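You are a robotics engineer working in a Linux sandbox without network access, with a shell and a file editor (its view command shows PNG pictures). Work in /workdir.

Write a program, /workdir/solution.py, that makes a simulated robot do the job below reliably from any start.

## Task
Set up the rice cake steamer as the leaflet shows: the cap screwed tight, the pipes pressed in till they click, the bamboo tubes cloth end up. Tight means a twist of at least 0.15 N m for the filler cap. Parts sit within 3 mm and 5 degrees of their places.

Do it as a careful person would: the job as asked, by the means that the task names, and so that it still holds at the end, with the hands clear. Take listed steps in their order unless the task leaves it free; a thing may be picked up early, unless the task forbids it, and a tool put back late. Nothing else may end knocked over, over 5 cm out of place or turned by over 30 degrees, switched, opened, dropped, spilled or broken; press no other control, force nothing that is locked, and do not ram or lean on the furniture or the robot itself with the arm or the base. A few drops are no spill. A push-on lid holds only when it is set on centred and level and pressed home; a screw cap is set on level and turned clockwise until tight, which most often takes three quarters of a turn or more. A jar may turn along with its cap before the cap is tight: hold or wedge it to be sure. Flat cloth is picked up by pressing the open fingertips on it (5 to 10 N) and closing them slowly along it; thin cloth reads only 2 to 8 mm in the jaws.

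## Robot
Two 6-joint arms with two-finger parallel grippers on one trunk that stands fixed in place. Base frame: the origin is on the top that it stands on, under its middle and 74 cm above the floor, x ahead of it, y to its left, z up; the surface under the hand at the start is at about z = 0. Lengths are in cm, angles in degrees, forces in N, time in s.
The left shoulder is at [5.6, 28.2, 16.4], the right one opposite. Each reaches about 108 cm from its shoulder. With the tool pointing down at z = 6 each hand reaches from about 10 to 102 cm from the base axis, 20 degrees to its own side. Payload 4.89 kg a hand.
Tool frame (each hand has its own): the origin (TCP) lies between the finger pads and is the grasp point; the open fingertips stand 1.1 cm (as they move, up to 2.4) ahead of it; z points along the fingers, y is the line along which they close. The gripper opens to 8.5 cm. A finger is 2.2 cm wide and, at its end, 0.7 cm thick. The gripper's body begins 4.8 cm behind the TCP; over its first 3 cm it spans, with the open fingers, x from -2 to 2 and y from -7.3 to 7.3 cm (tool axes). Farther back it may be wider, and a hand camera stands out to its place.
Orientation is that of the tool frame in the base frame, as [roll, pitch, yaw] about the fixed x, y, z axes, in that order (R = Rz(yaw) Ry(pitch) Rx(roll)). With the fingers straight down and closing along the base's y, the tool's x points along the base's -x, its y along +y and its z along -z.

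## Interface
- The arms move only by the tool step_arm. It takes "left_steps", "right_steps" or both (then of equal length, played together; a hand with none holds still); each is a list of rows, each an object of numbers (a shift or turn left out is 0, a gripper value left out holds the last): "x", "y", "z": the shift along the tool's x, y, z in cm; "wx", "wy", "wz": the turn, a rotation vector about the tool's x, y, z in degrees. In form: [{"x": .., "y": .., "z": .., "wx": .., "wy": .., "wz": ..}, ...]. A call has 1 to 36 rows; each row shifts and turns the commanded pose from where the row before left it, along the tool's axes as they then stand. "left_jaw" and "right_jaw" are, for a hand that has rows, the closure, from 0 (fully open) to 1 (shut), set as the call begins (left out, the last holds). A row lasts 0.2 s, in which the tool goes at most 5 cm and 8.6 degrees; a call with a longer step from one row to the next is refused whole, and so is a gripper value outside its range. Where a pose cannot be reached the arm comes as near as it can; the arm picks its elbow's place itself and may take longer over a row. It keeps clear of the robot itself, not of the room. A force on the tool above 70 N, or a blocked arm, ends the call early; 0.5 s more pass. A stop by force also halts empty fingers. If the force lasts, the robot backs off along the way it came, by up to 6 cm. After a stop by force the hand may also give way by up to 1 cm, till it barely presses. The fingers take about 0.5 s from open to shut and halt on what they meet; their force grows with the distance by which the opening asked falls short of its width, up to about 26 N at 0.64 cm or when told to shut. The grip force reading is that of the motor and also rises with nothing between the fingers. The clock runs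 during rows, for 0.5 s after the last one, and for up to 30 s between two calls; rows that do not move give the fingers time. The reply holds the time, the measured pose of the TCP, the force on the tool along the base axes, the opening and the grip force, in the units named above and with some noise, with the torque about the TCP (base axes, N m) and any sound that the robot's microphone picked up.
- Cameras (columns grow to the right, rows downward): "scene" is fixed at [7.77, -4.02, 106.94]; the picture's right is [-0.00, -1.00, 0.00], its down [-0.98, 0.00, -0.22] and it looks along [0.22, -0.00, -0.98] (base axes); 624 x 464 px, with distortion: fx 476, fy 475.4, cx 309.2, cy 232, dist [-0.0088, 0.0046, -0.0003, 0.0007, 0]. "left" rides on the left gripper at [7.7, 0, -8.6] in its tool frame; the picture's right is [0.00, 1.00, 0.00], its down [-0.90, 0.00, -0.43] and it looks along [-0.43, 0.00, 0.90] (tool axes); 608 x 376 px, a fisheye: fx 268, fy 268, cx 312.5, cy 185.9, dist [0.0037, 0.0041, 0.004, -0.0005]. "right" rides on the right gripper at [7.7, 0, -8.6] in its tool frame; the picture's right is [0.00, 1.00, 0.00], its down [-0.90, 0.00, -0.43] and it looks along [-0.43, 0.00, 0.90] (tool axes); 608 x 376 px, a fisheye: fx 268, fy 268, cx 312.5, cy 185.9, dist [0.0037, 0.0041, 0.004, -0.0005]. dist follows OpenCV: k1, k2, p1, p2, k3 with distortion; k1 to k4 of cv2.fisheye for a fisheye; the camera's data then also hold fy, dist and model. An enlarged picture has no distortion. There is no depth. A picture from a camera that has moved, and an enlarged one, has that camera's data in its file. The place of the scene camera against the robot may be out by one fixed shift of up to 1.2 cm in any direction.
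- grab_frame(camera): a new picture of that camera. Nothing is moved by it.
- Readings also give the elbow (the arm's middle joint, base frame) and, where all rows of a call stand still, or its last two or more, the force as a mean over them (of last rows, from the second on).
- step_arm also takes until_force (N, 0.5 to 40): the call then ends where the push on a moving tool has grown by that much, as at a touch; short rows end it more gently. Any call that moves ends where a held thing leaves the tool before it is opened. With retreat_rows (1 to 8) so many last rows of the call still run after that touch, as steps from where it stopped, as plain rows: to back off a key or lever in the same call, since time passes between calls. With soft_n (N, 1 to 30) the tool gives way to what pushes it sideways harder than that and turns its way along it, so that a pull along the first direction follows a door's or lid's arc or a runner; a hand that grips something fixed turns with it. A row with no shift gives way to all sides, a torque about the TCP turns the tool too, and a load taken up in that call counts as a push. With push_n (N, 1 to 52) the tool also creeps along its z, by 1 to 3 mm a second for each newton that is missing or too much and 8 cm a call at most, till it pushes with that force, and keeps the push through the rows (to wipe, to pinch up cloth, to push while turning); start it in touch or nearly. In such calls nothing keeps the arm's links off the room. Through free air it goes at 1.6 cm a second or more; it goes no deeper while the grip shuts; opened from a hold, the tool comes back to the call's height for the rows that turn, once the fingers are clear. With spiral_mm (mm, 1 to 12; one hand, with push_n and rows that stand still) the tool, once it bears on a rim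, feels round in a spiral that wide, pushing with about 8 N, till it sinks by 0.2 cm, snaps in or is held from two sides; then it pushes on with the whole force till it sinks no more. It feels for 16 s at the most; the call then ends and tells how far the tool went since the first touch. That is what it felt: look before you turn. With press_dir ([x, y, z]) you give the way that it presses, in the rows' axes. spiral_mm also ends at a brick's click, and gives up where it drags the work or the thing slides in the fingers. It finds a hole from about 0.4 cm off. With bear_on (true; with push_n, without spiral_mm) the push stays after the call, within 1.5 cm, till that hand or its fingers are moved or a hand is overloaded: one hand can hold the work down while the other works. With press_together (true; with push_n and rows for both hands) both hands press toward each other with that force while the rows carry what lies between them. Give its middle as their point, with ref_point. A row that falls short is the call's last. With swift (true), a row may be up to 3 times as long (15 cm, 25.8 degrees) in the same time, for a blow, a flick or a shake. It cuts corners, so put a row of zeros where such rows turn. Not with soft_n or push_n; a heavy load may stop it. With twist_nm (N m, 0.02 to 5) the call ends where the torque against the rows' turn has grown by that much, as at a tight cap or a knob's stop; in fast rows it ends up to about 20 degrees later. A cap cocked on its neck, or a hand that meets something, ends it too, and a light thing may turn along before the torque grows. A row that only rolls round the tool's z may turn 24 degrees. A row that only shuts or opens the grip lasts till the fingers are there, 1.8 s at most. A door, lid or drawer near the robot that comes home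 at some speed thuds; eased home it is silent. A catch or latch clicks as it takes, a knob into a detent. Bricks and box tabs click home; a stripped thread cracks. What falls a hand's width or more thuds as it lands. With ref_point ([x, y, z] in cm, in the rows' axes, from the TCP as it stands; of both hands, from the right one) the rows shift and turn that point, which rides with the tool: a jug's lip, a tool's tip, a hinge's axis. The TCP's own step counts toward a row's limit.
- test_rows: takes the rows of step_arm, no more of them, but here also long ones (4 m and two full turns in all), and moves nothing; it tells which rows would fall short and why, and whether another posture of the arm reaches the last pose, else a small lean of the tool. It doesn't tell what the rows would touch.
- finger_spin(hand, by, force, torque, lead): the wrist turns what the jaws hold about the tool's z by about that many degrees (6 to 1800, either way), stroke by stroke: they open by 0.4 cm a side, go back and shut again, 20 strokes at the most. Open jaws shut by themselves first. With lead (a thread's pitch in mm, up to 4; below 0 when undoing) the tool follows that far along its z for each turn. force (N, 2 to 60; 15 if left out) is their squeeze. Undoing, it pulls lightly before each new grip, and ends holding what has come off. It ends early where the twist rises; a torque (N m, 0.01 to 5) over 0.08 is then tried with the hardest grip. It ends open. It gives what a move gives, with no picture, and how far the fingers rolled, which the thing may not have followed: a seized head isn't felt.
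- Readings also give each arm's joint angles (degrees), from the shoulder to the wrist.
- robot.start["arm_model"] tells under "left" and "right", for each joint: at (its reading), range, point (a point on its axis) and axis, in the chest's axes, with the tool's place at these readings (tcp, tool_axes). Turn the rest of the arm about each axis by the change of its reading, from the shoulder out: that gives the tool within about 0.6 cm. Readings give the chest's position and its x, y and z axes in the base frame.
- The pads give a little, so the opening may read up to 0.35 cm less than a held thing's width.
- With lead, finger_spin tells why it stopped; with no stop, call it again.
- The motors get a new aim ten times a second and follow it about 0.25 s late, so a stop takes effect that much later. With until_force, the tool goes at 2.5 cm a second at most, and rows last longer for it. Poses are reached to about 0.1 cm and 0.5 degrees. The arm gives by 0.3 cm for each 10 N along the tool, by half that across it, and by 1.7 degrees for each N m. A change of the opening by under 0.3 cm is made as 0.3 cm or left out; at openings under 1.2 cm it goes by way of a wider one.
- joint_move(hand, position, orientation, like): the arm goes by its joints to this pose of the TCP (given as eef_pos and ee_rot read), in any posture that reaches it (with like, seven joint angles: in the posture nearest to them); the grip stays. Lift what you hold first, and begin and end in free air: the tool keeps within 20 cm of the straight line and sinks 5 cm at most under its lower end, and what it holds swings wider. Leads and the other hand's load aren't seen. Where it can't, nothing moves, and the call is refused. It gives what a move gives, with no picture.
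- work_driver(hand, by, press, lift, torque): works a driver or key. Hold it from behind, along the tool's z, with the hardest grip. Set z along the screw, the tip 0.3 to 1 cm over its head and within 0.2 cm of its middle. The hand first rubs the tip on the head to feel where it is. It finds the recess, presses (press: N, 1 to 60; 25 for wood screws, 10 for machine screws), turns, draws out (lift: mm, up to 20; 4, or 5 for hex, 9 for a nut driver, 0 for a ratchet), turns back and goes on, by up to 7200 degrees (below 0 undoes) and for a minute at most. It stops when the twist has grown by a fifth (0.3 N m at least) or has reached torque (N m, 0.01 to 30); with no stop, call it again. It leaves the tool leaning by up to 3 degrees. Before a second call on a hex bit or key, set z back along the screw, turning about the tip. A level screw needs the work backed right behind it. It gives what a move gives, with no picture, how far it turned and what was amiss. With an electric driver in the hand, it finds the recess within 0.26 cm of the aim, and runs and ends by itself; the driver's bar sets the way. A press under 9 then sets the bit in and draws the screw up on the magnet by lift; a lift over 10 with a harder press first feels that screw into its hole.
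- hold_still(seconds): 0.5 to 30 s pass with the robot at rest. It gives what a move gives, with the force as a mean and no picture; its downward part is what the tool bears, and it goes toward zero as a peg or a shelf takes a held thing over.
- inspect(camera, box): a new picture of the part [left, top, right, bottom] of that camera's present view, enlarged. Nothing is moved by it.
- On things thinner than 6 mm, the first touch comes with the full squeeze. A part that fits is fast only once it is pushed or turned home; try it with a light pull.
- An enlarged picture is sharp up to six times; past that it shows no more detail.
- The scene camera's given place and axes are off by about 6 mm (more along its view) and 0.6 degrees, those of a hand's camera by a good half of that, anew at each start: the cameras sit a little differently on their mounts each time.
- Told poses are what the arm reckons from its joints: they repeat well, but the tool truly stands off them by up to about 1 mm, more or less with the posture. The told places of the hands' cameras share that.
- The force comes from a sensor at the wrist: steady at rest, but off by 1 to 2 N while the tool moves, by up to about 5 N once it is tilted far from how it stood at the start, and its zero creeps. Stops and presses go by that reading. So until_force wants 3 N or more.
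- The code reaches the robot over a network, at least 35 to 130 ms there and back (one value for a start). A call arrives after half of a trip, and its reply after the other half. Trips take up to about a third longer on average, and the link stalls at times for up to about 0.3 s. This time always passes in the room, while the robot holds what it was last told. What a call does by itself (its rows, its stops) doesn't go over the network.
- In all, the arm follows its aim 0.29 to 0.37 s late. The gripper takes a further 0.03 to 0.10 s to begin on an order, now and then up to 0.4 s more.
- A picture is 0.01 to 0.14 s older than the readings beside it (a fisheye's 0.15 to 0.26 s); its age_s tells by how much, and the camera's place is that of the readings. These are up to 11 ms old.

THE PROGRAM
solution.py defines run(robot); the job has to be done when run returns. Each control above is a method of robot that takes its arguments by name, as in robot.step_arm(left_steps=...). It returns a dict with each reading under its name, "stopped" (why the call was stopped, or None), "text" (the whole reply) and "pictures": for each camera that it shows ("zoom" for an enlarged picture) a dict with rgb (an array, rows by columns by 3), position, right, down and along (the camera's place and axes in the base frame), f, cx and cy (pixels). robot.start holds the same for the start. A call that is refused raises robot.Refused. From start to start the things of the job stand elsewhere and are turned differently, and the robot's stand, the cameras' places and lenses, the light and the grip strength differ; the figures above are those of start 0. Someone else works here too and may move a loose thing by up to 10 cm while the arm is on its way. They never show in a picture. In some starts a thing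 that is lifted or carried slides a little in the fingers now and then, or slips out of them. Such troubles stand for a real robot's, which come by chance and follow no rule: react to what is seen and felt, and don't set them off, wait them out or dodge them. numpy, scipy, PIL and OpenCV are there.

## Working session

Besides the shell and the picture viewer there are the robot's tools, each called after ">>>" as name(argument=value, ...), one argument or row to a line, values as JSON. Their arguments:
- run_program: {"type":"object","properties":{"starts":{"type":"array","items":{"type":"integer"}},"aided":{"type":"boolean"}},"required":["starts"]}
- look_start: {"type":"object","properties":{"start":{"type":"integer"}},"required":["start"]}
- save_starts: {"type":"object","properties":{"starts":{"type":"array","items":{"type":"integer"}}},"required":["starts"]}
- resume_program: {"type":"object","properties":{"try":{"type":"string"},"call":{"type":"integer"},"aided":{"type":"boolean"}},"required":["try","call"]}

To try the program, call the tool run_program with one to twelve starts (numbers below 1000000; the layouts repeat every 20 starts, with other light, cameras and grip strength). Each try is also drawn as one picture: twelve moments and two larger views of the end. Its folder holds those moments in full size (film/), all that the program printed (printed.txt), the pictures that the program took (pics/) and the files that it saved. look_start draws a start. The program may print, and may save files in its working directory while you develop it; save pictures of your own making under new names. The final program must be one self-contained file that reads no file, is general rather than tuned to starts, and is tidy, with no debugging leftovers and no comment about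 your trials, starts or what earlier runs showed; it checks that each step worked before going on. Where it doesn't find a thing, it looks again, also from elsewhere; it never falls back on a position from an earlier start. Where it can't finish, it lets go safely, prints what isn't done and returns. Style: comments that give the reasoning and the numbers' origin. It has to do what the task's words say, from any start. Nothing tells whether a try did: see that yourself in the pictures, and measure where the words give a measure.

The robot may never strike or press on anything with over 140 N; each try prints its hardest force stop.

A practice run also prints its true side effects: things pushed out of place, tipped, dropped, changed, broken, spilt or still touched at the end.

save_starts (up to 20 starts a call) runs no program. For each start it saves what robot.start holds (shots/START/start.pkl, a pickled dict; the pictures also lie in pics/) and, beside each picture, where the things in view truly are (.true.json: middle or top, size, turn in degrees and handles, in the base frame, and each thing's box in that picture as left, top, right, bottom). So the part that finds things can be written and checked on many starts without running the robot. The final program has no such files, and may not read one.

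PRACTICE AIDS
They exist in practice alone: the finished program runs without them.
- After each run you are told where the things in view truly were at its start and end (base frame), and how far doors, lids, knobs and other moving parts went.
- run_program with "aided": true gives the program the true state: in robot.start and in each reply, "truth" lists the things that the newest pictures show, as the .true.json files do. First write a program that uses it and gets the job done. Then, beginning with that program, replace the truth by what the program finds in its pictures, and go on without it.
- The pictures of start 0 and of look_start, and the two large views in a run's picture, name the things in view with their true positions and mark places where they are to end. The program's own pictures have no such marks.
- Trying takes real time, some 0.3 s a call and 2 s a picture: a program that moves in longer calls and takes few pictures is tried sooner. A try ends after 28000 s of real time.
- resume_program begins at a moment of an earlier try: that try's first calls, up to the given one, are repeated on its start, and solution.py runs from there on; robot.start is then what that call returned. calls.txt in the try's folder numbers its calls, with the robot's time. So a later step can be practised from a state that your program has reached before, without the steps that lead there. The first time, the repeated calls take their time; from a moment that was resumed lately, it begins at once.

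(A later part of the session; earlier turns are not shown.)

```bash
cd /workdir; cat > solution.py <<'EOF'
import numpy as np
def run(robot):
    print([a for a in dir(robot) if not a.startswith('_')])
    r = robot.step_arm(right_steps=[{"x":0,"y":-3,"z":-1.5}]*8)
    print(r['text']); print(r.keys())
    for box in ([250,80,460,260],[250,85,360,175],[340,95,450,185],[245,150,345,235],[330,170,430,255],[250,260,360,360],[120,190,250,300],[390,310,520,400]):
        r = robot.inspect(camera="scene", box=box)
        print(r['text'], {k:(v if k!='rgb' else v.shape) for k,v in r['pictures']['zoom'].items()})
EOF
```

```text
(no output)
```

>>> run_program(
  starts=[4],
  aided=true,
)

```text
start 4: the program ran to its end; ended at 4 s after 9 calls; force stops 0; side effects: none; picture: runs/002_start4/film.png
truly, at the start (base frame, cm): tin boiler middle [28.9, -8.9, 5.5], turned -88.0 degrees; bamboo tube middle [29.7, -31.9, 6.4], turned -79.0 degrees; bamboo tube middle [31.3, -40.2, 6.4], turned -79.0 degrees; bamboo tube middle [32.8, -48.6, 6.4], turned -79.0 degrees; filler sieve middle [28.1, 18.8, 2.1], turned -102.0 degrees; steam pipe middle [41.7, 29.7, 3.1], turned -102.0 degrees; steam pipe middle [39.9, 21.4, 3.1], turned -102.0 degrees; steam pipe middle [38.2, 13.1, 3.1], turned -102.0 degrees; filler cap middle [30.2, 28.6, 2.1], turned -102.0 degrees; steamer leaflet middle [60.6, -8.4, 13.3], turned -90.0 degrees; beige peg tray middle [31.3, -40.2, 1.1], turned -79.0 degrees; yellow t-shirt middle [46.0, 53.3, 2.6], its own corners (two of the hem, then the upper outer ends) [[42.5, 55.0, 0.2], [41.1, 53.1, 0.2], [45.9, 44.6, 0.1], [37.3, 63.0, 0.1]], the middle of its top edge [47.0, 58.6, 0.2], 24% lying open; beige parts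 tray middle [36.0, 22.2, 0.8], turned -102.0 degrees
truly, at the end (base frame, cm): tin boiler middle [28.9, -8.9, 5.5], turned -88.0 degrees; bamboo tube middle [29.7, -31.9, 6.4], turned -79.0 degrees; bamboo tube middle [31.3, -40.2, 6.4], turned -79.0 degrees; bamboo tube middle [32.8, -48.6, 6.4], turned -79.0 degrees; filler sieve middle [28.1, 18.8, 2.1], turned -102.0 degrees; steam pipe middle [41.7, 29.7, 3.1], turned -102.0 degrees; steam pipe middle [39.9, 21.4, 3.1], turned -102.0 degrees; steam pipe middle [38.2, 13.1, 3.1], turned -102.0 degrees; filler cap middle [30.2, 28.6, 2.1], turned -102.0 degrees; yellow t-shirt middle [46.0, 53.3, 2.6], its own corners (two of the hem, then the upper outer ends) [[42.5, 55.0, 0.2], [41.1, 53.1, 0.2], [45.9, 44.6, 0.1], [37.3, 63.0, 0.1]], the middle of its top edge [47.0, 58.6, 0.2], 24% lying open; beige parts tray middle [36.0, 22.2, 0.8], turned -102.0 degrees
the tool's z of", 'chest position', 'chest axes', 'truth', 'pictures'])
2.54 times; it has an f, cx and cy of its own {'position': array([ -1.33, -19.4 , 109.1 ]), 'right': array([ 0.3162, -0.9487,  0.    ]), 'down': array([-0.8574, -0.2857, -0.428 ]), 'along': array([ 0.406 ,  0.1353, -0.9038]), 'f': 1305.8, 'cx': 195.5, 'cy': 387.0, 'age_s': 0.108, 'rgb': (458, 624, 3)}
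5.08 times; it has an f, cx and cy of its own {'position': array([ -1.33, -19.4 , 109.1 ]), 'right': array([ 0.3162, -0.9487,  0.    ]), 'down': array([-0.8574, -0.2857, -0.428 ]), 'along': array([ 0.406 ,  0.1353, -0.9038]), 'f': 2611.6, 'cx': 333.4, 'cy': 748.5, 'age_s': 0.115, 'rgb': (458, 624, 3)}
5.08 times; it has an f, cx and cy of its own {'position': array([ -1.33, -19.4 , 109.1 ]), 'right': array([ 0.3162, -0.9487,  0.    ]), 'down': array([-0.8574, -0.2857, -0.428 ]), 'along': array([ 0.406 ,  0.1353, -0.9038]), 'f': 2611.6, 'cx': -124.4, 'cy': 697.7, 'age_s': 0.109, 'rgb': (458, 624, 3)}
5.38 times; it has an f, cx and cy of its own {'position': array([ -1.33, -19.4 , 109.1 ]), 'right': array([ 0.3162, -0.9487,  0.    ]), 'down': array([-0.8574, -0.2857, -0.428 ]), 'along': array([ 0.406 ,  0.1353, -0.9038]), 'f': 2766.3, 'cx': 388.5, 'cy': 442.1, 'age_s': 0.093, 'rgb': (458, 624, 3)}
5.39 times; it has an f, cx and cy of its own {'position': array([ -1.33, -19.4 , 109.1 ]), 'right': array([ 0.3162, -0.9487,  0.    ]), 'down': array([-0.8574, -0.2857, -0.428 ]), 'along': array([ 0.406 ,  0.1353, -0.9038]), 'f': 2768.9, 'cx': -69.7, 'cy': 334.3, 'age_s': 0.097, 'rgb': (458, 624, 3)}
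4.57 times; it has an f, cx and cy of its own {'position': array([ -1.33, -19.4 , 109.1 ]), 'right': array([ 0.3162, -0.9487,  0.    ]), 'down': array([-0.8574, -0.2857, -0.428 ]), 'along': array([ 0.406 ,  0.1353, -0.9038]), 'f': 2349.0, 'cx': 331.2, 'cy': -128.4, 'age_s': 0.091, 'rgb': (458, 624, 3)}
4.15 times; it has an f, cx and cy of its own {'position': array([ -1.33, -19.4 , 109.1 ]), 'right': array([ 0.3162, -0.9487,  0.    ]), 'down': array([-0.8574, -0.2857, -0.428 ]), 'along': array([ 0.406 ,  0.1353, -0.9038]), 'f': 2134.3, 'cx': 828.6, 'cy': 174.9, 'age_s': 0.098, 'rgb': (458, 624, 3)}
4.79 times; it has an f, cx and cy of its own {'position': array([ -1.33, -19.4 , 109.1 ]), 'right': array([ 0.3162, -0.9487,  0.    ]), 'down': array([-0.8574, -0.2857, -0.428 ]), 'along': array([ 0.406 ,  0.1353, -0.9038]), 'f': 2462.3, 'cx': -387.6, 'cy': -362.2, 'age_s': 0.115, 'rgb': (458, 624, 3)}
```

```bash
cd /workdir; ls -R runs/002_start4 | head -60; head -c 3500 runs/002_start4/printed.txt; cat runs/002_start4/calls.txt
```

```text
runs/002_start4:
calls.txt
film
film.png
pics
printed.txt
solution.py

runs/002_start4/film:
00_0s.png
01_0s.png
02_0s.png
03_0s.png
04_0s.png
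05_0s.png
06_4s.png
07_4s.png
08_4s.png
09_4s.png
10_4s.png
11_4s.png

runs/002_start4/pics:
000_left.json
000_left.png
000_right.json
000_right.png
000_scene.json
000_scene.png
002_zoom.json
002_zoom.png
003_zoom.json
003_zoom.png
004_zoom.json
004_zoom.png
005_zoom.json
005_zoom.png
006_zoom.json
006_zoom.png
007_zoom.json
007_zoom.png
008_zoom.json
008_zoom.png
009_zoom.json
009_zoom.png
['Refused', 'start']
t: 2.4
left_eef_pos: [57.72, 30.7, 36.8]
left_ee_rot: [180.0, 0.0, -180.0]
left_ft_force: [0.1, 0.0, 0.3]
left_moment: [0.0, 0.02, -0.01]
left_width: 8.53
left_grasp_force: 0.1
left_joint angles: [-2.4, 2.8, 0.0, 84.1, 86.9, 90.0, -2.3]
left_elbow: [8.09, 41.41, 58.9]
right_eef_pos: [54.71, -49.79, 42.98]
right_ee_rot: [179.9, 0.0, -180.0]
right_ft_force: [-0.6, 0.1, -0.7]
right_moment: [-0.02, -0.07, 0.0]
right_width: 8.53
right_grasp_force: 0.0
right_joint angles: [-24.9, -1.1, 0.0, 78.9, 77.7, 89.9, -24.9]
right_elbow: [5.61, -41.02, 58.89]
right joints allow a turn about the tool's z of: [200.0, -150.0]
chest position: [-0.0, -0.02, 16.39]
chest axes: [[1.0, -0.0001, 0.0], [0.0001, 1.0, 0.0], [0.0, 0.0, 1.0]]
dict_keys(['stopped', 'text', 't', 'left_eef_pos', 'left_ee_rot', 'left_ft_force', 'left_moment', 'left_width', 'left_grasp_force', 'left_joint angles', 'left_elbow', 'right_eef_pos', 'right_ee_rot', 'right_ft_force', 'right_moment', 'right_width', 'right_grasp_force', 'right_joint angles', 'right_elbow', "right joints allow a turn about the tool's z of", 'chest position', 'chest axes', 'truth', 'pictures'])
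2.54 times; it has an f, cx and cy of its own {'position': array([ -1.33, -19.4 , 109.1 ]), 'right': array([ 0.3162, -0.9487,  0.    ]), 'down': array([-0.8574, -0.2857, -0.428 ]), 'along': array([ 0.406 ,  0.1353, -0.9038]), 'f': 1305.8, 'cx': 195.5, 'cy': 387.0, 'age_s': 0.108, 'rgb': (458, 624, 3)}
5.08 times; it has an f, cx and cy of its own {'position': array([ -1.33, -19.4 , 109.1 ]), 'right': array([ 0.3162, -0.9487,  0.    ]), 'down': array([-0.8574, -0.2857, -0.428 ]), 'along': array([ 0.406 ,  0.1353, -0.9038]), 'f': 2611.6, 'cx': 333.4, 'cy': 748.5, 'age_s': 0.115, 'rgb': (458, 624, 3)}
5.08 times; it has an f, cx and cy of its own {'position': array([ -1.33, -19.4 , 109.1 ]), 'right': array([ 0.3162, -0.9487,  0.    ]), 'down': array([-0.8574, -0.2857, -0.428 ]), 'along': array([ 0.406 ,  0.1353, -0.9038]), 'f': 2611.6, 'cx': -124.4, 'cy': 697.7, 'age_s': 0.109, 'rgb': (458, 624, 3)}
5.38 times; it has an f, cx and cy of its own {'position': array([ -1.33, -19.4 , 109.1 ]), 'right': array([ 0.3162, -0.9487,  0.    ]), 'down': array([-0.8574, -0.2857, -0.428 ]), 'along': array([ 0.406 ,  0.1353, -0.9038]), 'f': 2766.3, 'cx': 388.5, 'cy': 442.1, 'age_s': 0.093, 'rgb': (458, 624, 3)}
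5.39 times; it has an f, cx and cy of its own {'position': array([ -1.33, -19.4 , 109.1 ]), 'right': array([ 0.3162, -0.9487,  0.    ]), 'down': array([-0.8574, -0.2857, -0.428 ]), 'along': array([ 0.406 ,  0.1353, -0.9038]), 'f': 2768.9, 'cx': -69.7, 'cy': 334.3, 'age_s': 0.097, 'rgb': (458, 624, 3)}
4.57 times; it has an f, cx and cy of its own {'position': array([ -1.33, -19.4 , 109.1 ]), 'right': array([ 0.3162, -0.9487,  0.    ]), 'down': array([-0.8574, -0.2857, -0.428 ]), 'along': array([ 0.406 ,  0.1353, -0.9038]), 'f': 2349.0, 'cx': 331.2, 'cy': -128.4, 'age_s': 0.091, 'rgb': (458, 624, 3)}
4.15 times; it has an f, cx and cy of its own {'position': array([ -1.33, -19.4 , 109.1 ]), 'right': array([ 0.3162, -0.9487,  0.    ]), 'down': array([-0.8574, -0.2857, -0.428 ]), 'along': array([ 0.406 ,  0.1353, -0.9038]), 'f': 2134.3, 'cx': 828.6, 'cy': 174.9, 'age_s': 0.098, 'rgb': (458, 624, 3)}
4.79 times; it has an f, cx and cy of its own {'position': array([ -1.33, -19.4 , 109.1 ]), 'right': array([ 0.3162, -0.9487,  0.    ]), 'down': array([-0.8574, -0.2857, -0.428 ]), 'along': array([ 0.406 ,  0.1353, -0.9031 2.4 s step_arm
2 2.6 s inspect
3 2.7 s inspect
4 2.9 s inspect
5 3.0 s inspect
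6 3.2 s inspect
7 3.3 s inspect
8 3.5 s inspect
9 3.6 s inspect
```

```bash
cd /workdir; cat > mont.py <<'EOF'
import sys,cv2,numpy as np
def mont(files,out,cols=3,scale=1.0,label=True):
    ims=[cv2.imread(f) if isinstance(f,str) else f for f in files]
    h=max(i.shape[0] for i in ims); w=max(i.shape[1] for i in ims)
    o=[]
    for f,i in zip(files,ims):
        c=np.zeros((h,w,3),np.uint8); c[:i.shape[0],:i.shape[1]]=i
        if label and isinstance(f,str): cv2.putText(c,f.split('/')[-1][:-4],(5,18),0,0.55,(0,0,255),2)
        o.append(c)
    while len(o)%cols: o.append(np.zeros((h,w,3),np.uint8))
    m=np.vstack([np.hstack(o[k:k+cols]) for k in range(0,len(o),cols)])
    if scale!=1: m=cv2.resize(m,None,fx=scale,fy=scale,interpolation=cv2.INTER_AREA if scale<1 else cv2.INTER_CUBIC)
    cv2.imwrite(out,m)
if __name__=='__main__':
    mont(sys.argv[4:],sys.argv[1],int(sys.argv[2]),float(sys.argv[3]))
EOF
python3 mont.py view/a.png 3 1 runs/002_start4/pics/00[3-8]_zoom.png
```

```text
(no output)
```

View /workdir/view/a.png

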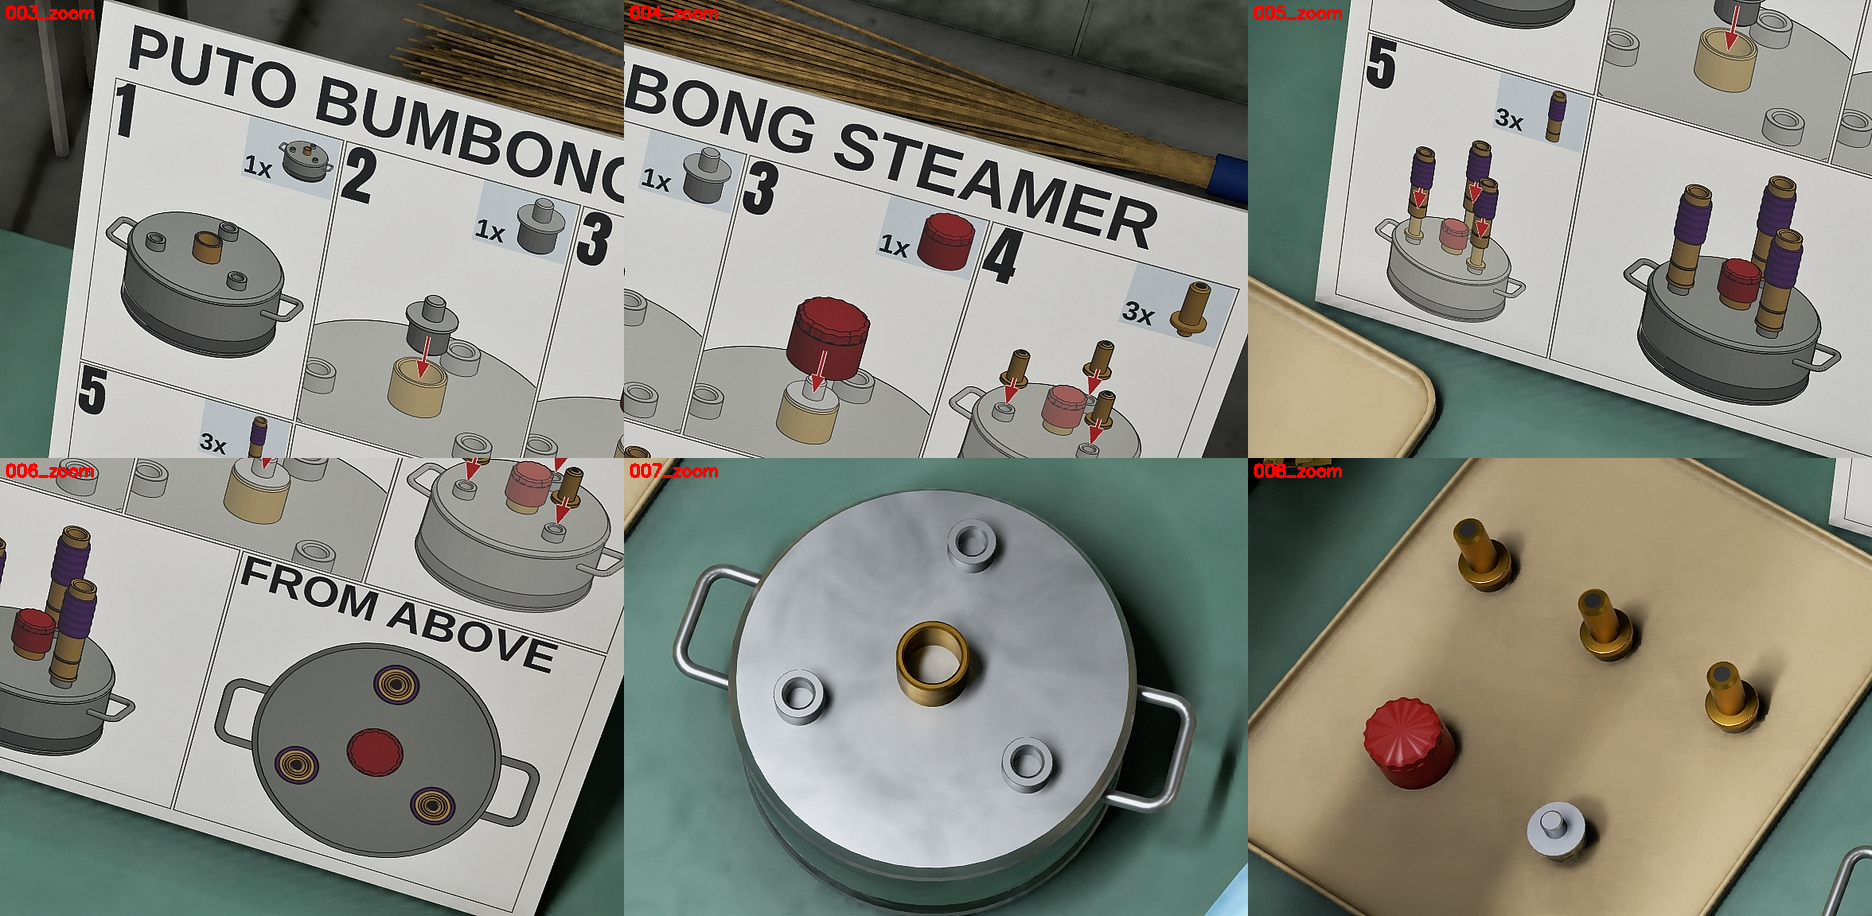

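>>> look_start(
  start=7,
)

```text
t: 0.0
left_eef_pos: [47.22, 46.85, 31.23]
left_ee_rot: [-179.9, 0.1, -180.0]
left_ft_force: [0.0, 0.0, 0.0]
left_moment: [0.0, 0.0, 0.0]
left_width: 8.51
left_grasp_force: 0.1
left_joint angles: [-25.6, -13.5, 0.0, 106.9, 93.4, 89.9, -25.6]
left_elbow: [-2.61, 37.1, 57.69]
right_eef_pos: [38.83, 0.63, 34.1]
right_ee_rot: [180.0, 0.0, -180.0]
right_ft_force: [0.0, 0.0, 0.0]
right_moment: [0.0, 0.0, 0.0]
right_width: 8.51
right_grasp_force: 0.1
right_joint angles: [38.0, 4.0, 0.0, 86.8, 90.7, 90.0, 38.0]
right_elbow: [7.9, -39.61, 58.8]
chest position: [0.0, -0.0, 16.4]
chest axes: [[1.0, 0.0, 0.0], [0.0, 1.0, 0.0], [0.0, 0.0, 1.0]]
pictures: runs/003_start7/pics/000_scene.png, runs/003_start7/pics/000_right.png, runs/003_start7/pics/000_left.png
```

```bash
cd /workdir; cat > solution.py <<'EOF'
import numpy as np
def run(robot):
    for box in ([250,230,390,335],[270,215,374,292],[225,195,329,272],[330,270,470,460],[330,270,434,347],[360,387,464,464]):
        r = robot.inspect(camera="scene", box=box)
    print(r['truth'])
EOF
```

```text
(no output)
```

>>> run_program(
  starts=[7],
  aided=true,
)

```text
start 7: the program ran to its end; ended at 1 s after 6 calls; force stops 0; side effects: none; picture: runs/004_start7/film.png
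truly, at the start (base frame, cm): tin boiler middle [37.5, 1.2, 5.5], turned -84.0 degrees; bamboo tube middle [36.3, -20.7, 6.4], turned -85.0 degrees; bamboo tube middle [37.1, -29.2, 6.4], turned -85.0 degrees; bamboo tube middle [37.9, -37.6, 6.4], turned -85.0 degrees; filler sieve middle [31.1, 29.9, 2.1], turned -99.0 degrees; steam pipe middle [44.2, 41.4, 3.1], turned -99.0 degrees; steam pipe middle [42.8, 33.0, 3.1], turned -99.0 degrees; steam pipe middle [41.4, 24.6, 3.1], turned -99.0 degrees; filler cap middle [32.7, 39.7, 2.1], turned -99.0 degrees; yellow t-shirt middle [51.0, 63.3, 2.6], its own corners (two of the hem, then the upper outer ends) [[47.5, 65.0, 0.2], [46.1, 63.1, 0.2], [50.9, 54.6, 0.1], [42.3, 73.0, 0.1]], the middle of its top edge [52.0, 68.6, 0.2], 24% lying open; beige parts tray middle [38.8, 33.7, 0.8], turned -99.0 degrees; steamer leaflet middle [65.6, 1.6, 13.3], turned -90.0 degrees
truly, at the end (base frame, cm): tin boiler middle [37.5, 1.2, 5.5], turned -84.0 degrees; bamboo tube middle [36.3, -20.7, 6.4], turned -85.0 degrees; bamboo tube middle [37.1, -29.2, 6.4], turned -85.0 degrees; bamboo tube middle [37.9, -37.6, 6.4], turned -85.0 degrees; filler sieve middle [31.1, 29.9, 2.1], turned -99.0 degrees; steam pipe middle [44.2, 41.4, 3.1], turned -99.0 degrees; steam pipe middle [42.8, 33.0, 3.1], turned -99.0 degrees; steam pipe middle [41.4, 24.6, 3.1], turned -99.0 degrees; filler cap middle [32.7, 39.7, 2.1], turned -99.0 degrees; yellow t-shirt middle [51.0, 63.3, 2.6], its own corners (two of the hem, then the upper outer ends) [[47.5, 65.0, 0.2], [46.1, 63.1, 0.2], [50.9, 54.6, 0.1], [42.3, 73.0, 0.1]], the middle of its top edge [52.0, 68.6, 0.2], 24% lying open; beige parts tray middle [38.8, 33.7, 0.8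], turned -99.0 degrees; steamer leaflet middle [65.6, 1.6, 13.3], turned -90.0 degrees
[{'name': 'tin boiler', 'centre': [37.5, 1.2, 5.5], 'size': [24.2, 18.0, 10.9], 'yaw': -84.0, 'tilt': 0, 'foot_top_z': [0.0, 10.9]}, {'name': 'bamboo tube', 'centre': [36.3, -20.7, 6.4], 'size': [3.2, 3.2, 12.0], 'yaw': -85.0, 'tilt': 0, 'foot_top_z': [0.4, 12.4]}, {'name': 'bamboo tube', 'centre': [37.1, -29.2, 6.4], 'size': [3.2, 3.2, 12.0], 'yaw': -85.0, 'tilt': 0, 'foot_top_z': [0.4, 12.4]}, {'name': 'bamboo tube', 'centre': [37.9, -37.6, 6.4], 'size': [3.2, 3.2, 12.0], 'yaw': -85.0, 'tilt': 0, 'foot_top_z': [0.4, 12.4]}, {'name': 'filler sieve', 'centre': [31.1, 29.9, 2.1], 'size': [3.0, 3.0, 3.4], 'yaw': -99.0, 'tilt': 0, 'foot_top_z': [0.4, 3.8]}, {'name': 'steam pipe', 'centre': [44.2, 41.4, 3.1], 'size': [2.9, 2.9, 5.1], 'yaw': -99.0, 'tilt': 0, 'foot_top_z': [0.5, 5.6]}, {'name': 'steam pipe', 'centre': [42.8, 33.0, 3.1], 'size': [2.9, 2.9, 5.1], 'yaw': -99.0, 'tilt': 0, 'foot_top_z': [0.5, 5.6]}, {'name': 'steam pipe', 'centre': [41.4, 24.6, 3.1], 'size': [2.9, 2.9, 5.1], 'yaw': -99.0, 'tilt': 0, 'foot_top_z': [0.5, 5.6]}, {'name': 'filler cap', 'centre': [32.7, 39.7, 2.1], 'size': [4.1, 4.1, 3.4], 'yaw': -99.0, 'tilt': 0, 'foot_top_z': [0.4, 3.8]}, {'name': 'yellow t-shirt', 'centre': [51.0, 63.3, 2.6], 'corners': [[38.8, 56.1, 0.2], [55.6, 54.5, 0.5], [60.4, 70.1, 3.3], [41.3, 72.9, 1.4]], 'top_z': 7.8, 'own_corners': [[47.5, 65.0, 0.2], [46.1, 63.1, 0.2], [50.9, 54.6, 0.1], [42.3, 73.0, 0.1]], 'lies_open': 0.24, 'neck': [52.0, 68.6, 0.2]}, {'name': 'beige parts tray', 'centre': [38.8, 33.7, 0.8], 'size': [28.0, 32.0, 1.6], 'yaw': -99.0, 'tilt': 0, 'foot_top_z': [0.0, 1.6]}, {'name': 'steamer leaflet', 'centre': [65.6, 1.6, 13.3], 'size': [42.0, 19.3, 26.5], 'yaw': -90.0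, 'tilt': 0, 'foot_top_z': [0.0, 26.5]}]
```

```bash
cd /workdir; python3 mont.py view/a.png 3 1 runs/003_start7/pics/000_scene.png runs/004_start7/pics/00[12356]_zoom.png
```

```text
(no output)
```

View /workdir/view/a.png

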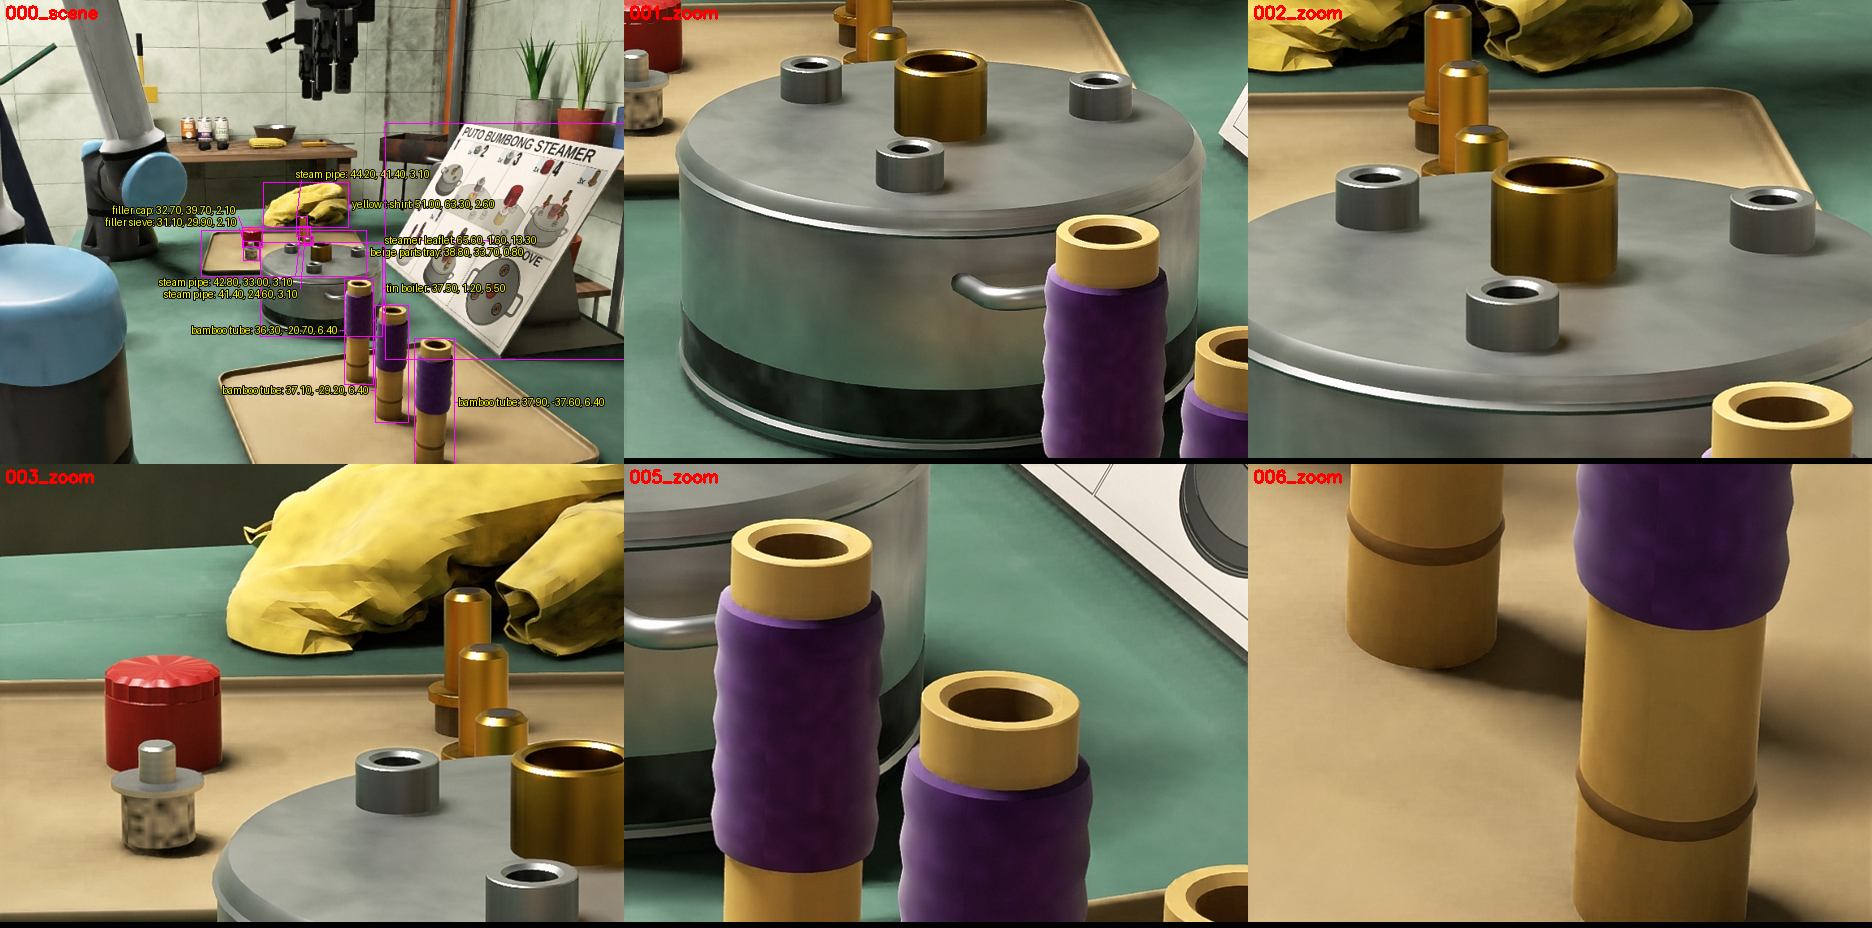

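```bash
cd /workdir; cat > base_lib.py <<'EOF'
import numpy as np, cv2, time
from scipy.spatial.transform import Rotation as Rot

def down(yaw):
    return Rot.from_euler('xyz',[180,0,180+yaw],degrees=True).as_matrix()

class Arm:
    def __init__(s, W, side): s.W=W; s.side=side
    @property
    def pos(s): return np.array(s.W.r[s.side+'_eef_pos'],float)
    @property
    def R(s): return Rot.from_euler('xyz',s.W.r[s.side+'_ee_rot'],degrees=True).as_matrix()
    @property
    def width(s): return s.W.r[s.side+'_width']
    @property
    def force(s): return np.array(s.W.r[s.side+'_ft_force'])
    def rows(s, way, cm=4.0, deg=8.0):
        p,R=s.pos,s.R; out=[]
        for q,Q in way:
            q=np.asarray(q,float); Q=R if Q is None else Q
            rv=Rot.from_matrix(R.T@Q).as_rotvec(degrees=True)
            n=max(1,int(np.ceil(max(np.linalg.norm(q-p)/cm,np.linalg.norm(rv)/deg))))
            dR=Rot.from_rotvec(rv/n,degrees=True).as_matrix()
            for i in range(n):
                d=R.T@((q-p)/n); w=rv/n
                out.append(dict(x=float(d[0]),y=float(d[1]),z=float(d[2]),wx=float(w[0]),wy=float(w[1]),wz=float(w[2])))
                R=R@dR
            p=q
        return out
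    def step(s, rows, jaw=None, **kw):
        for k in range(0,len(rows),36):
            a={s.side+'_steps':rows[k:k+36]}
            if jaw is not None: a[s.side+'_jaw']=float(jaw)
            s.W.r=s.W.robot.step_arm(**a,**kw)
            if s.W.r['stopped']: break
        return s.W.r
    def go(s, p, R=None, cm=4.0, jaw=None, **kw):
        return s.step(s.rows([(p,R)],cm)+[{}],jaw,**kw)
    def jaw(s, w):
        return s.step([{}]*3, jaw=float(np.clip(1-w/8.5,0,1)))
    def cam(s):
        R=s.R
        return dict(position=s.pos+R@[7.7,0,-8.6],right=R@[0,1,0],down=R@[-0.9026,0,-0.4305],along=R@[-0.4305,0,0.9026])
    def zoom(s, P, k):
        c=s.cam(); p0=s.W.robot.start['pictures'].get(s.side) or dict(f=268,cx=312,cy=186)
        d=np.asarray(P)-c['position']; v=np.array([d@c['right'],d@c['down'],d@c['along']])
        r=np.hypot(v[0],v[1]); th=np.arctan2(r,v[2])
        u=p0['cx']+p0['f']*th*v[0]/r; w=p0['cy']+p0['f']*th*v[1]/r
        hw,hh=304/k,188/k
        u=np.clip(u,hw,608-hw); w=np.clip(w,hh,376-hh)
        r=s.W.robot.inspect(camera=s.side,box=[int(u-hw),int(w-hh),int(u+hw),int(w+hh)])
        s.W.note(r)
        return r['pictures']['zoom']
    def frame(s):
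        r=s.W.robot.grab_frame(camera=s.side); s.W.note(r)
        return r['pictures'][s.side]

class World:
    def __init__(s, robot):
        s.robot=robot; s.r=robot.start; s.L=Arm(s,'left'); s.R=Arm(s,'right'); s.truth=robot.start.get('truth')
    def note(s,r):
        if 'truth' in r: s.truth=r['truth']
    def things(s,name): return [t for t in s.truth if t['name']==name]
EOF
cat > ex1.py <<'EOF'
def run(robot):
    W=World(robot); L,R=W.L,W.R
    B=np.array(W.things('tin boiler')[0]['centre']); C=np.array(W.things('filler cap')[0]['centre']); S=np.array(W.things('filler sieve')[0]['centre'])
    P=[np.array(t['centre']) for t in W.things('steam pipe')]; T=[np.array(t['centre']) for t in W.things('bamboo tube')]
    R.go(R.pos+[0,0,5]); R.go([33,-35,36],down(0)); p=R.frame(); print({k:v for k,v in p.items() if k!='rgb'}); print(R.pos,R.cam())
    L.go([33,22,36],down(0)); L.frame()
    p=L.zoom([33,22,0],1.5); print({k:v for k,v in p.items() if k!='rgb'})
    p=L.zoom(S,5); print({k:v for k,v in p.items() if k!='rgb'}); print(L.cam())
    for X in (S,C,P[2]):
        L.go([X[0],X[1],10],down(0)); print(L.pos); L.frame(); L.zoom(X+[0,0,1],4)
    L.go(L.pos+[0,0,12])
    for yaw in (0,-90,90):
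        L.go([B[0],B[1],20],down(yaw)); print(W.r['text']); L.frame(); L.zoom([B[0],B[1],10],2)
    L.go([33,22,36],down(0))
    X=T[1]
    R.go([X[0],X[1],18],down(0)); R.frame(); R.zoom(X+[0,0,5],3)
EOF
cat base_lib.py ex1.py > solution.py
```

```text
(no output)
```

>>> run_program(
  starts=[0],
  aided=true,
)

```text
start 0: the program ran to its end; ended at 31 s after 30 calls; force stops 0; side effects: none; picture: runs/005_start0/film.png
truly, at the start (base frame, cm): tin boiler middle [28.2, -9.5, 5.5], turned -90.0 degrees; bamboo tube middle [34.0, -29.0, 6.4], turned -90.0 degrees; bamboo tube middle [34.0, -37.5, 6.4], turned -90.0 degrees; bamboo tube middle [34.0, -46.0, 6.4], turned -90.0 degrees; filler sieve middle [27.0, 20.8, 2.1], turned -100.0 degrees; steam pipe middle [40.1, 32.2, 3.1], turned -100.0 degrees; steam pipe middle [38.7, 23.8, 3.1], turned -100.0 degrees; steam pipe middle [37.2, 15.4, 3.1], turned -100.0 degrees; filler cap middle [28.7, 30.6, 2.1], turned -100.0 degrees; steamer leaflet middle [60.6, -8.4, 13.3], turned -90.0 degrees; beige parts tray middle [34.7, 24.5, 0.8], turned -100.0 degrees; yellow t-shirt middle [46.0, 53.3, 2.6], its own corners (two of the hem, then the upper outer ends) [[42.5, 55.0, 0.2], [41.1, 53.1, 0.2], [45.9, 44.7, 0.1], [37.3, 63.0, 0.1]], the middle of its top edge [47.0, 58.7, 0.2], 24% lying open; beige peg tray middle [34.0, -37.5, 1.1], turned -90.0 degrees
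truly, at the end (base frame, cm): tin boiler middle [28.2, -9.5, 5.5], turned -90.0 degrees; bamboo tube middle [34.0, -29.0, 6.4], turned -90.0 degrees; bamboo tube middle [34.0, -37.5, 6.4], turned -90.0 degrees; bamboo tube middle [34.0, -46.0, 6.4], turned -90.0 degrees; filler sieve middle [27.0, 20.8, 2.1], turned -100.0 degrees; steam pipe middle [40.1, 32.2, 3.1], turned -100.0 degrees; steam pipe middle [38.7, 23.8, 3.1], turned -100.0 degrees; steam pipe middle [37.2, 15.4, 3.1], turned -100.0 degrees; filler cap middle [28.7, 30.6, 2.1], turned -100.0 degrees; beige peg tray middle [34.0, -37.5, 1.1], turned -90.0 degrees; beige parts tray middle [34.7, 24.5, 0.8], turned -100.0 degrees; steamer leaflet middle [60.6, -8.4, 13.3], turned -90.0 degrees
ge_s': 0.173}
{'position': array([25.29500193, 22.02499018, 44.58653477]), 'right': array([-3.04617110e-06,  9.99998477e-01,  1.74532571e-03]), 'down': array([ 9.01847263e-01, -7.51363862e-04,  4.32074022e-01]), 'along': array([ 0.43207468,  0.00157533, -0.90184589])}
[26.92 20.71 10.09]
[28.76 30.62  9.96]
[37.23 15.41  9.91]
t: 16.0
left_eef_pos: [28.23, -9.53, 20.03]
left_ee_rot: [-179.9, 0.0, -180.0]
left_ft_force: [0.1, 0.3, 0.4]
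left_moment: [-0.05, 0.04, -0.02]
left_width: 8.51
left_grasp_force: 0.1
left_joint angles: [52.8, 10.6, 0.0, 100.2, 110.9, 89.9, 52.8]
left_elbow: [10.22, 35.3, 58.19]
right_eef_pos: [32.97, -34.96, 35.95]
right_ee_rot: [180.0, 0.1, -179.9]
right_ft_force: [-0.5, -0.1, 0.0]
right_moment: [0.03, -0.07, 0.01]
right_width: 8.51
right_grasp_force: 0.1
right_joint angles: [-14.1, -34.1, 0.0, 111.5, 77.4, 90.0, -14.2]
right_elbow: [-16.9, -35.49, 51.6]
left joints allow a turn about the tool's z of: [220.0, -120.0]
chest position: [0.0, -0.0, 16.41]
chest axes: [[1.0, 0.0, 0.0], [0.0, 1.0, 0.0], [0.0, 0.0, 1.0]]
t: 19.5
left_eef_pos: [28.25, -9.53, 20.06]
left_ee_rot: [179.9, 0.0, 90.1]
left_ft_force: [-0.2, 0.1, 0.7]
left_moment: [-0.04, -0.03, 0.01]
left_width: 8.51
left_grasp_force: 0.1
left_joint angles: [52.9, 10.7, 0.0, 100.1, 110.8, 90.1, -37.0]
left_elbow: [10.22, 35.3, 58.19]
right_eef_pos: [32.97, -34.95, 35.95]
right_ee_rot: [180.0, 0.1, -179.9]
right_ft_force: [-0.3, 0.1, -0.2]
right_moment: [-0.01, -0.03, 0.0]
right_width: 8.51
right_grasp_force: 0.0
right_joint angles: [-14.1, -34.1, 0.0, 111.5, 77.5, 90.0, -14.2]
right_elbow: [-16.9, -35.49, 51.6]
left joints allow a turn about the tool's z of: [130.0, -210.0]
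chest position: [0.0, -0.0, 16.41]
chest axes: [[1.0, 0.0, 0.0], [0.0, 1.0, 0.0], [0.0, 0.0, 1.0]]
t: 25.1
left_eef_pos: [28.24, -9.54, 20.06]
left_ee_rot: [179.9, -0.1, -90.2]
left_ft_force: [0.1, 0.5, 0.4]
left_moment: [-0.06, -0.01, 0.0]
left_width: 8.51
left_grasp_force: 0.0
left_joint angles: [52.8, 10.7, 0.0, 100.1, 110.8, 89.9, 142.6]
left_elbow: [10.22, 35.3, 58.19]
right_eef_pos: [32.97, -34.95, 35.95]
right_ee_rot: [180.0, 0.1, -179.9]
right_ft_force: [-0.5, -0.2, 0.1]
right_moment: [0.05, -0.07, 0.0]
right_width: 8.51
right_grasp_force: 0.1
right_joint angles: [-14.1, -34.1, 0.0, 111.5, 77.4, 90.0, -14.2]
right_elbow: [-16.9, -35.49, 51.6]
left joints allow a turn about the tool's z of: [310.0, -30.0]
chest position: [0.0, -0.0, 16.41]
chest axes: [[1.0, 0.0, 0.0], [0.0, 1.0, 0.0], [0.0, 0.0, 1.0]]
```

```bash
cd /workdir; d=$(ls -d runs/* | tail -1); ls $d/pics/*.png; grep -v -e '^right_' -e chest $d/printed.txt; python3 mont.py view/a.png 3 1 $(ls $d/pics/*.png | tail -n +4 | head -9);  python3 mont.py view/b.png 3 1 $(ls $d/pics/*.png | tail -n +13)
```

```text
runs/005_start0/pics/000_left.png
runs/005_start0/pics/000_right.png
runs/005_start0/pics/000_scene.png
runs/005_start0/pics/003_right.png
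runs/005_start0/pics/006_left.png
runs/005_start0/pics/007_zoom.png
runs/005_start0/pics/008_zoom.png
runs/005_start0/pics/010_left.png
runs/005_start0/pics/011_zoom.png
runs/005_start0/pics/013_left.png
runs/005_start0/pics/014_zoom.png
runs/005_start0/pics/017_left.png
runs/005_start0/pics/018_zoom.png
runs/005_start0/pics/021_left.png
runs/005_start0/pics/022_zoom.png
runs/005_start0/pics/025_left.png
runs/005_start0/pics/026_zoom.png
runs/005_start0/pics/029_left.png
runs/005_start0/pics/030_zoom.png
runs/005_start0/pics/034_right.png
runs/005_start0/pics/035_zoom.png
{'position': array([ 25.2 , -34.92,  44.62]), 'right': array([-2.9e-03,  1.0e+00,  4.0e-04]), 'down': array([0.9019, 0.0024, 0.4319]), 'along': array([ 0.4319,  0.0016, -0.902 ]), 'f': 268.0, 'cx': 312.5, 'cy': 185.9, 'fy': 268.0, 'dist': array([ 0.0037,  0.0041,  0.004 , -0.0005]), 'model': 'fisheye', 'age_s': 0.248}
[ 32.94 -34.95  35.93] {'position': array([ 25.22501365, -34.96346521,  44.51654787]), 'right': array([-1.74532837e-03,  9.99998477e-01,  1.22464659e-16]), 'down': array([0.90184589, 0.00157402, 0.43207468]), 'along': array([ 4.32074020e-01,  7.54112191e-04, -9.01847261e-01])}
{'position': array([25.35, 22.  , 44.62]), 'right': array([-0.001 ,  1.    ,  0.0018]), 'down': array([9.025e-01, 2.000e-04, 4.307e-01]), 'along': array([ 0.4307,  0.002 , -0.9025]), 'f': 257.1, 'cx': 306.3, 'cy': 404.7, 'age_s': 0.179}
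{'position': array([25.36, 22.  , 44.62]), 'right': array([-0.001 ,  1.    ,  0.0017]), 'down': array([9.026e-01, 2.000e-04, 4.305e-01]), 'along': array([ 0.4305,  0.0019, -0.9026]), 'f': 1185.9, 'cx': 350.7, 'cy': 837.5, 'age_s': 0.173}
{'position': array([25.29500193, 22.02499018, 44.58653477]), 'right': array([-3.04617110e-06,  9.99998477e-01,  1.74532571e-03]), 'down': array([ 9.01847263e-01, -7.51363862e-04,  4.32074022e-01]), 'along': array([ 0.43207468,  0.00157533, -0.90184589])}
[26.92 20.71 10.09]
[28.76 30.62  9.96]
[37.23 15.41  9.91]
t: 16.0
left_eef_pos: [28.23, -9.53, 20.03]
left_ee_rot: [-179.9, 0.0, -180.0]
left_ft_force: [0.1, 0.3, 0.4]
left_moment: [-0.05, 0.04, -0.02]
left_width: 8.51
left_grasp_force: 0.1
left_joint angles: [52.8, 10.6, 0.0, 100.2, 110.9, 89.9, 52.8]
left_elbow: [10.22, 35.3, 58.19]
left joints allow a turn about the tool's z of: [220.0, -120.0]
t: 19.5
left_eef_pos: [28.25, -9.53, 20.06]
left_ee_rot: [179.9, 0.0, 90.1]
left_ft_force: [-0.2, 0.1, 0.7]
left_moment: [-0.04, -0.03, 0.01]
left_width: 8.51
left_grasp_force: 0.1
left_joint angles: [52.9, 10.7, 0.0, 100.1, 110.8, 90.1, -37.0]
left_elbow: [10.22, 35.3, 58.19]
left joints allow a turn about the tool's z of: [130.0, -210.0]
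t: 25.1
left_eef_pos: [28.24, -9.54, 20.06]
left_ee_rot: [179.9, -0.1, -90.2]
left_ft_force: [0.1, 0.5, 0.4]
left_moment: [-0.06, -0.01, 0.0]
left_width: 8.51
left_grasp_force: 0.0
left_joint angles: [52.8, 10.7, 0.0, 100.1, 110.8, 89.9, 142.6]
left_elbow: [10.22, 35.3, 58.19]
left joints allow a turn about the tool's z of: [310.0, -30.0]
```

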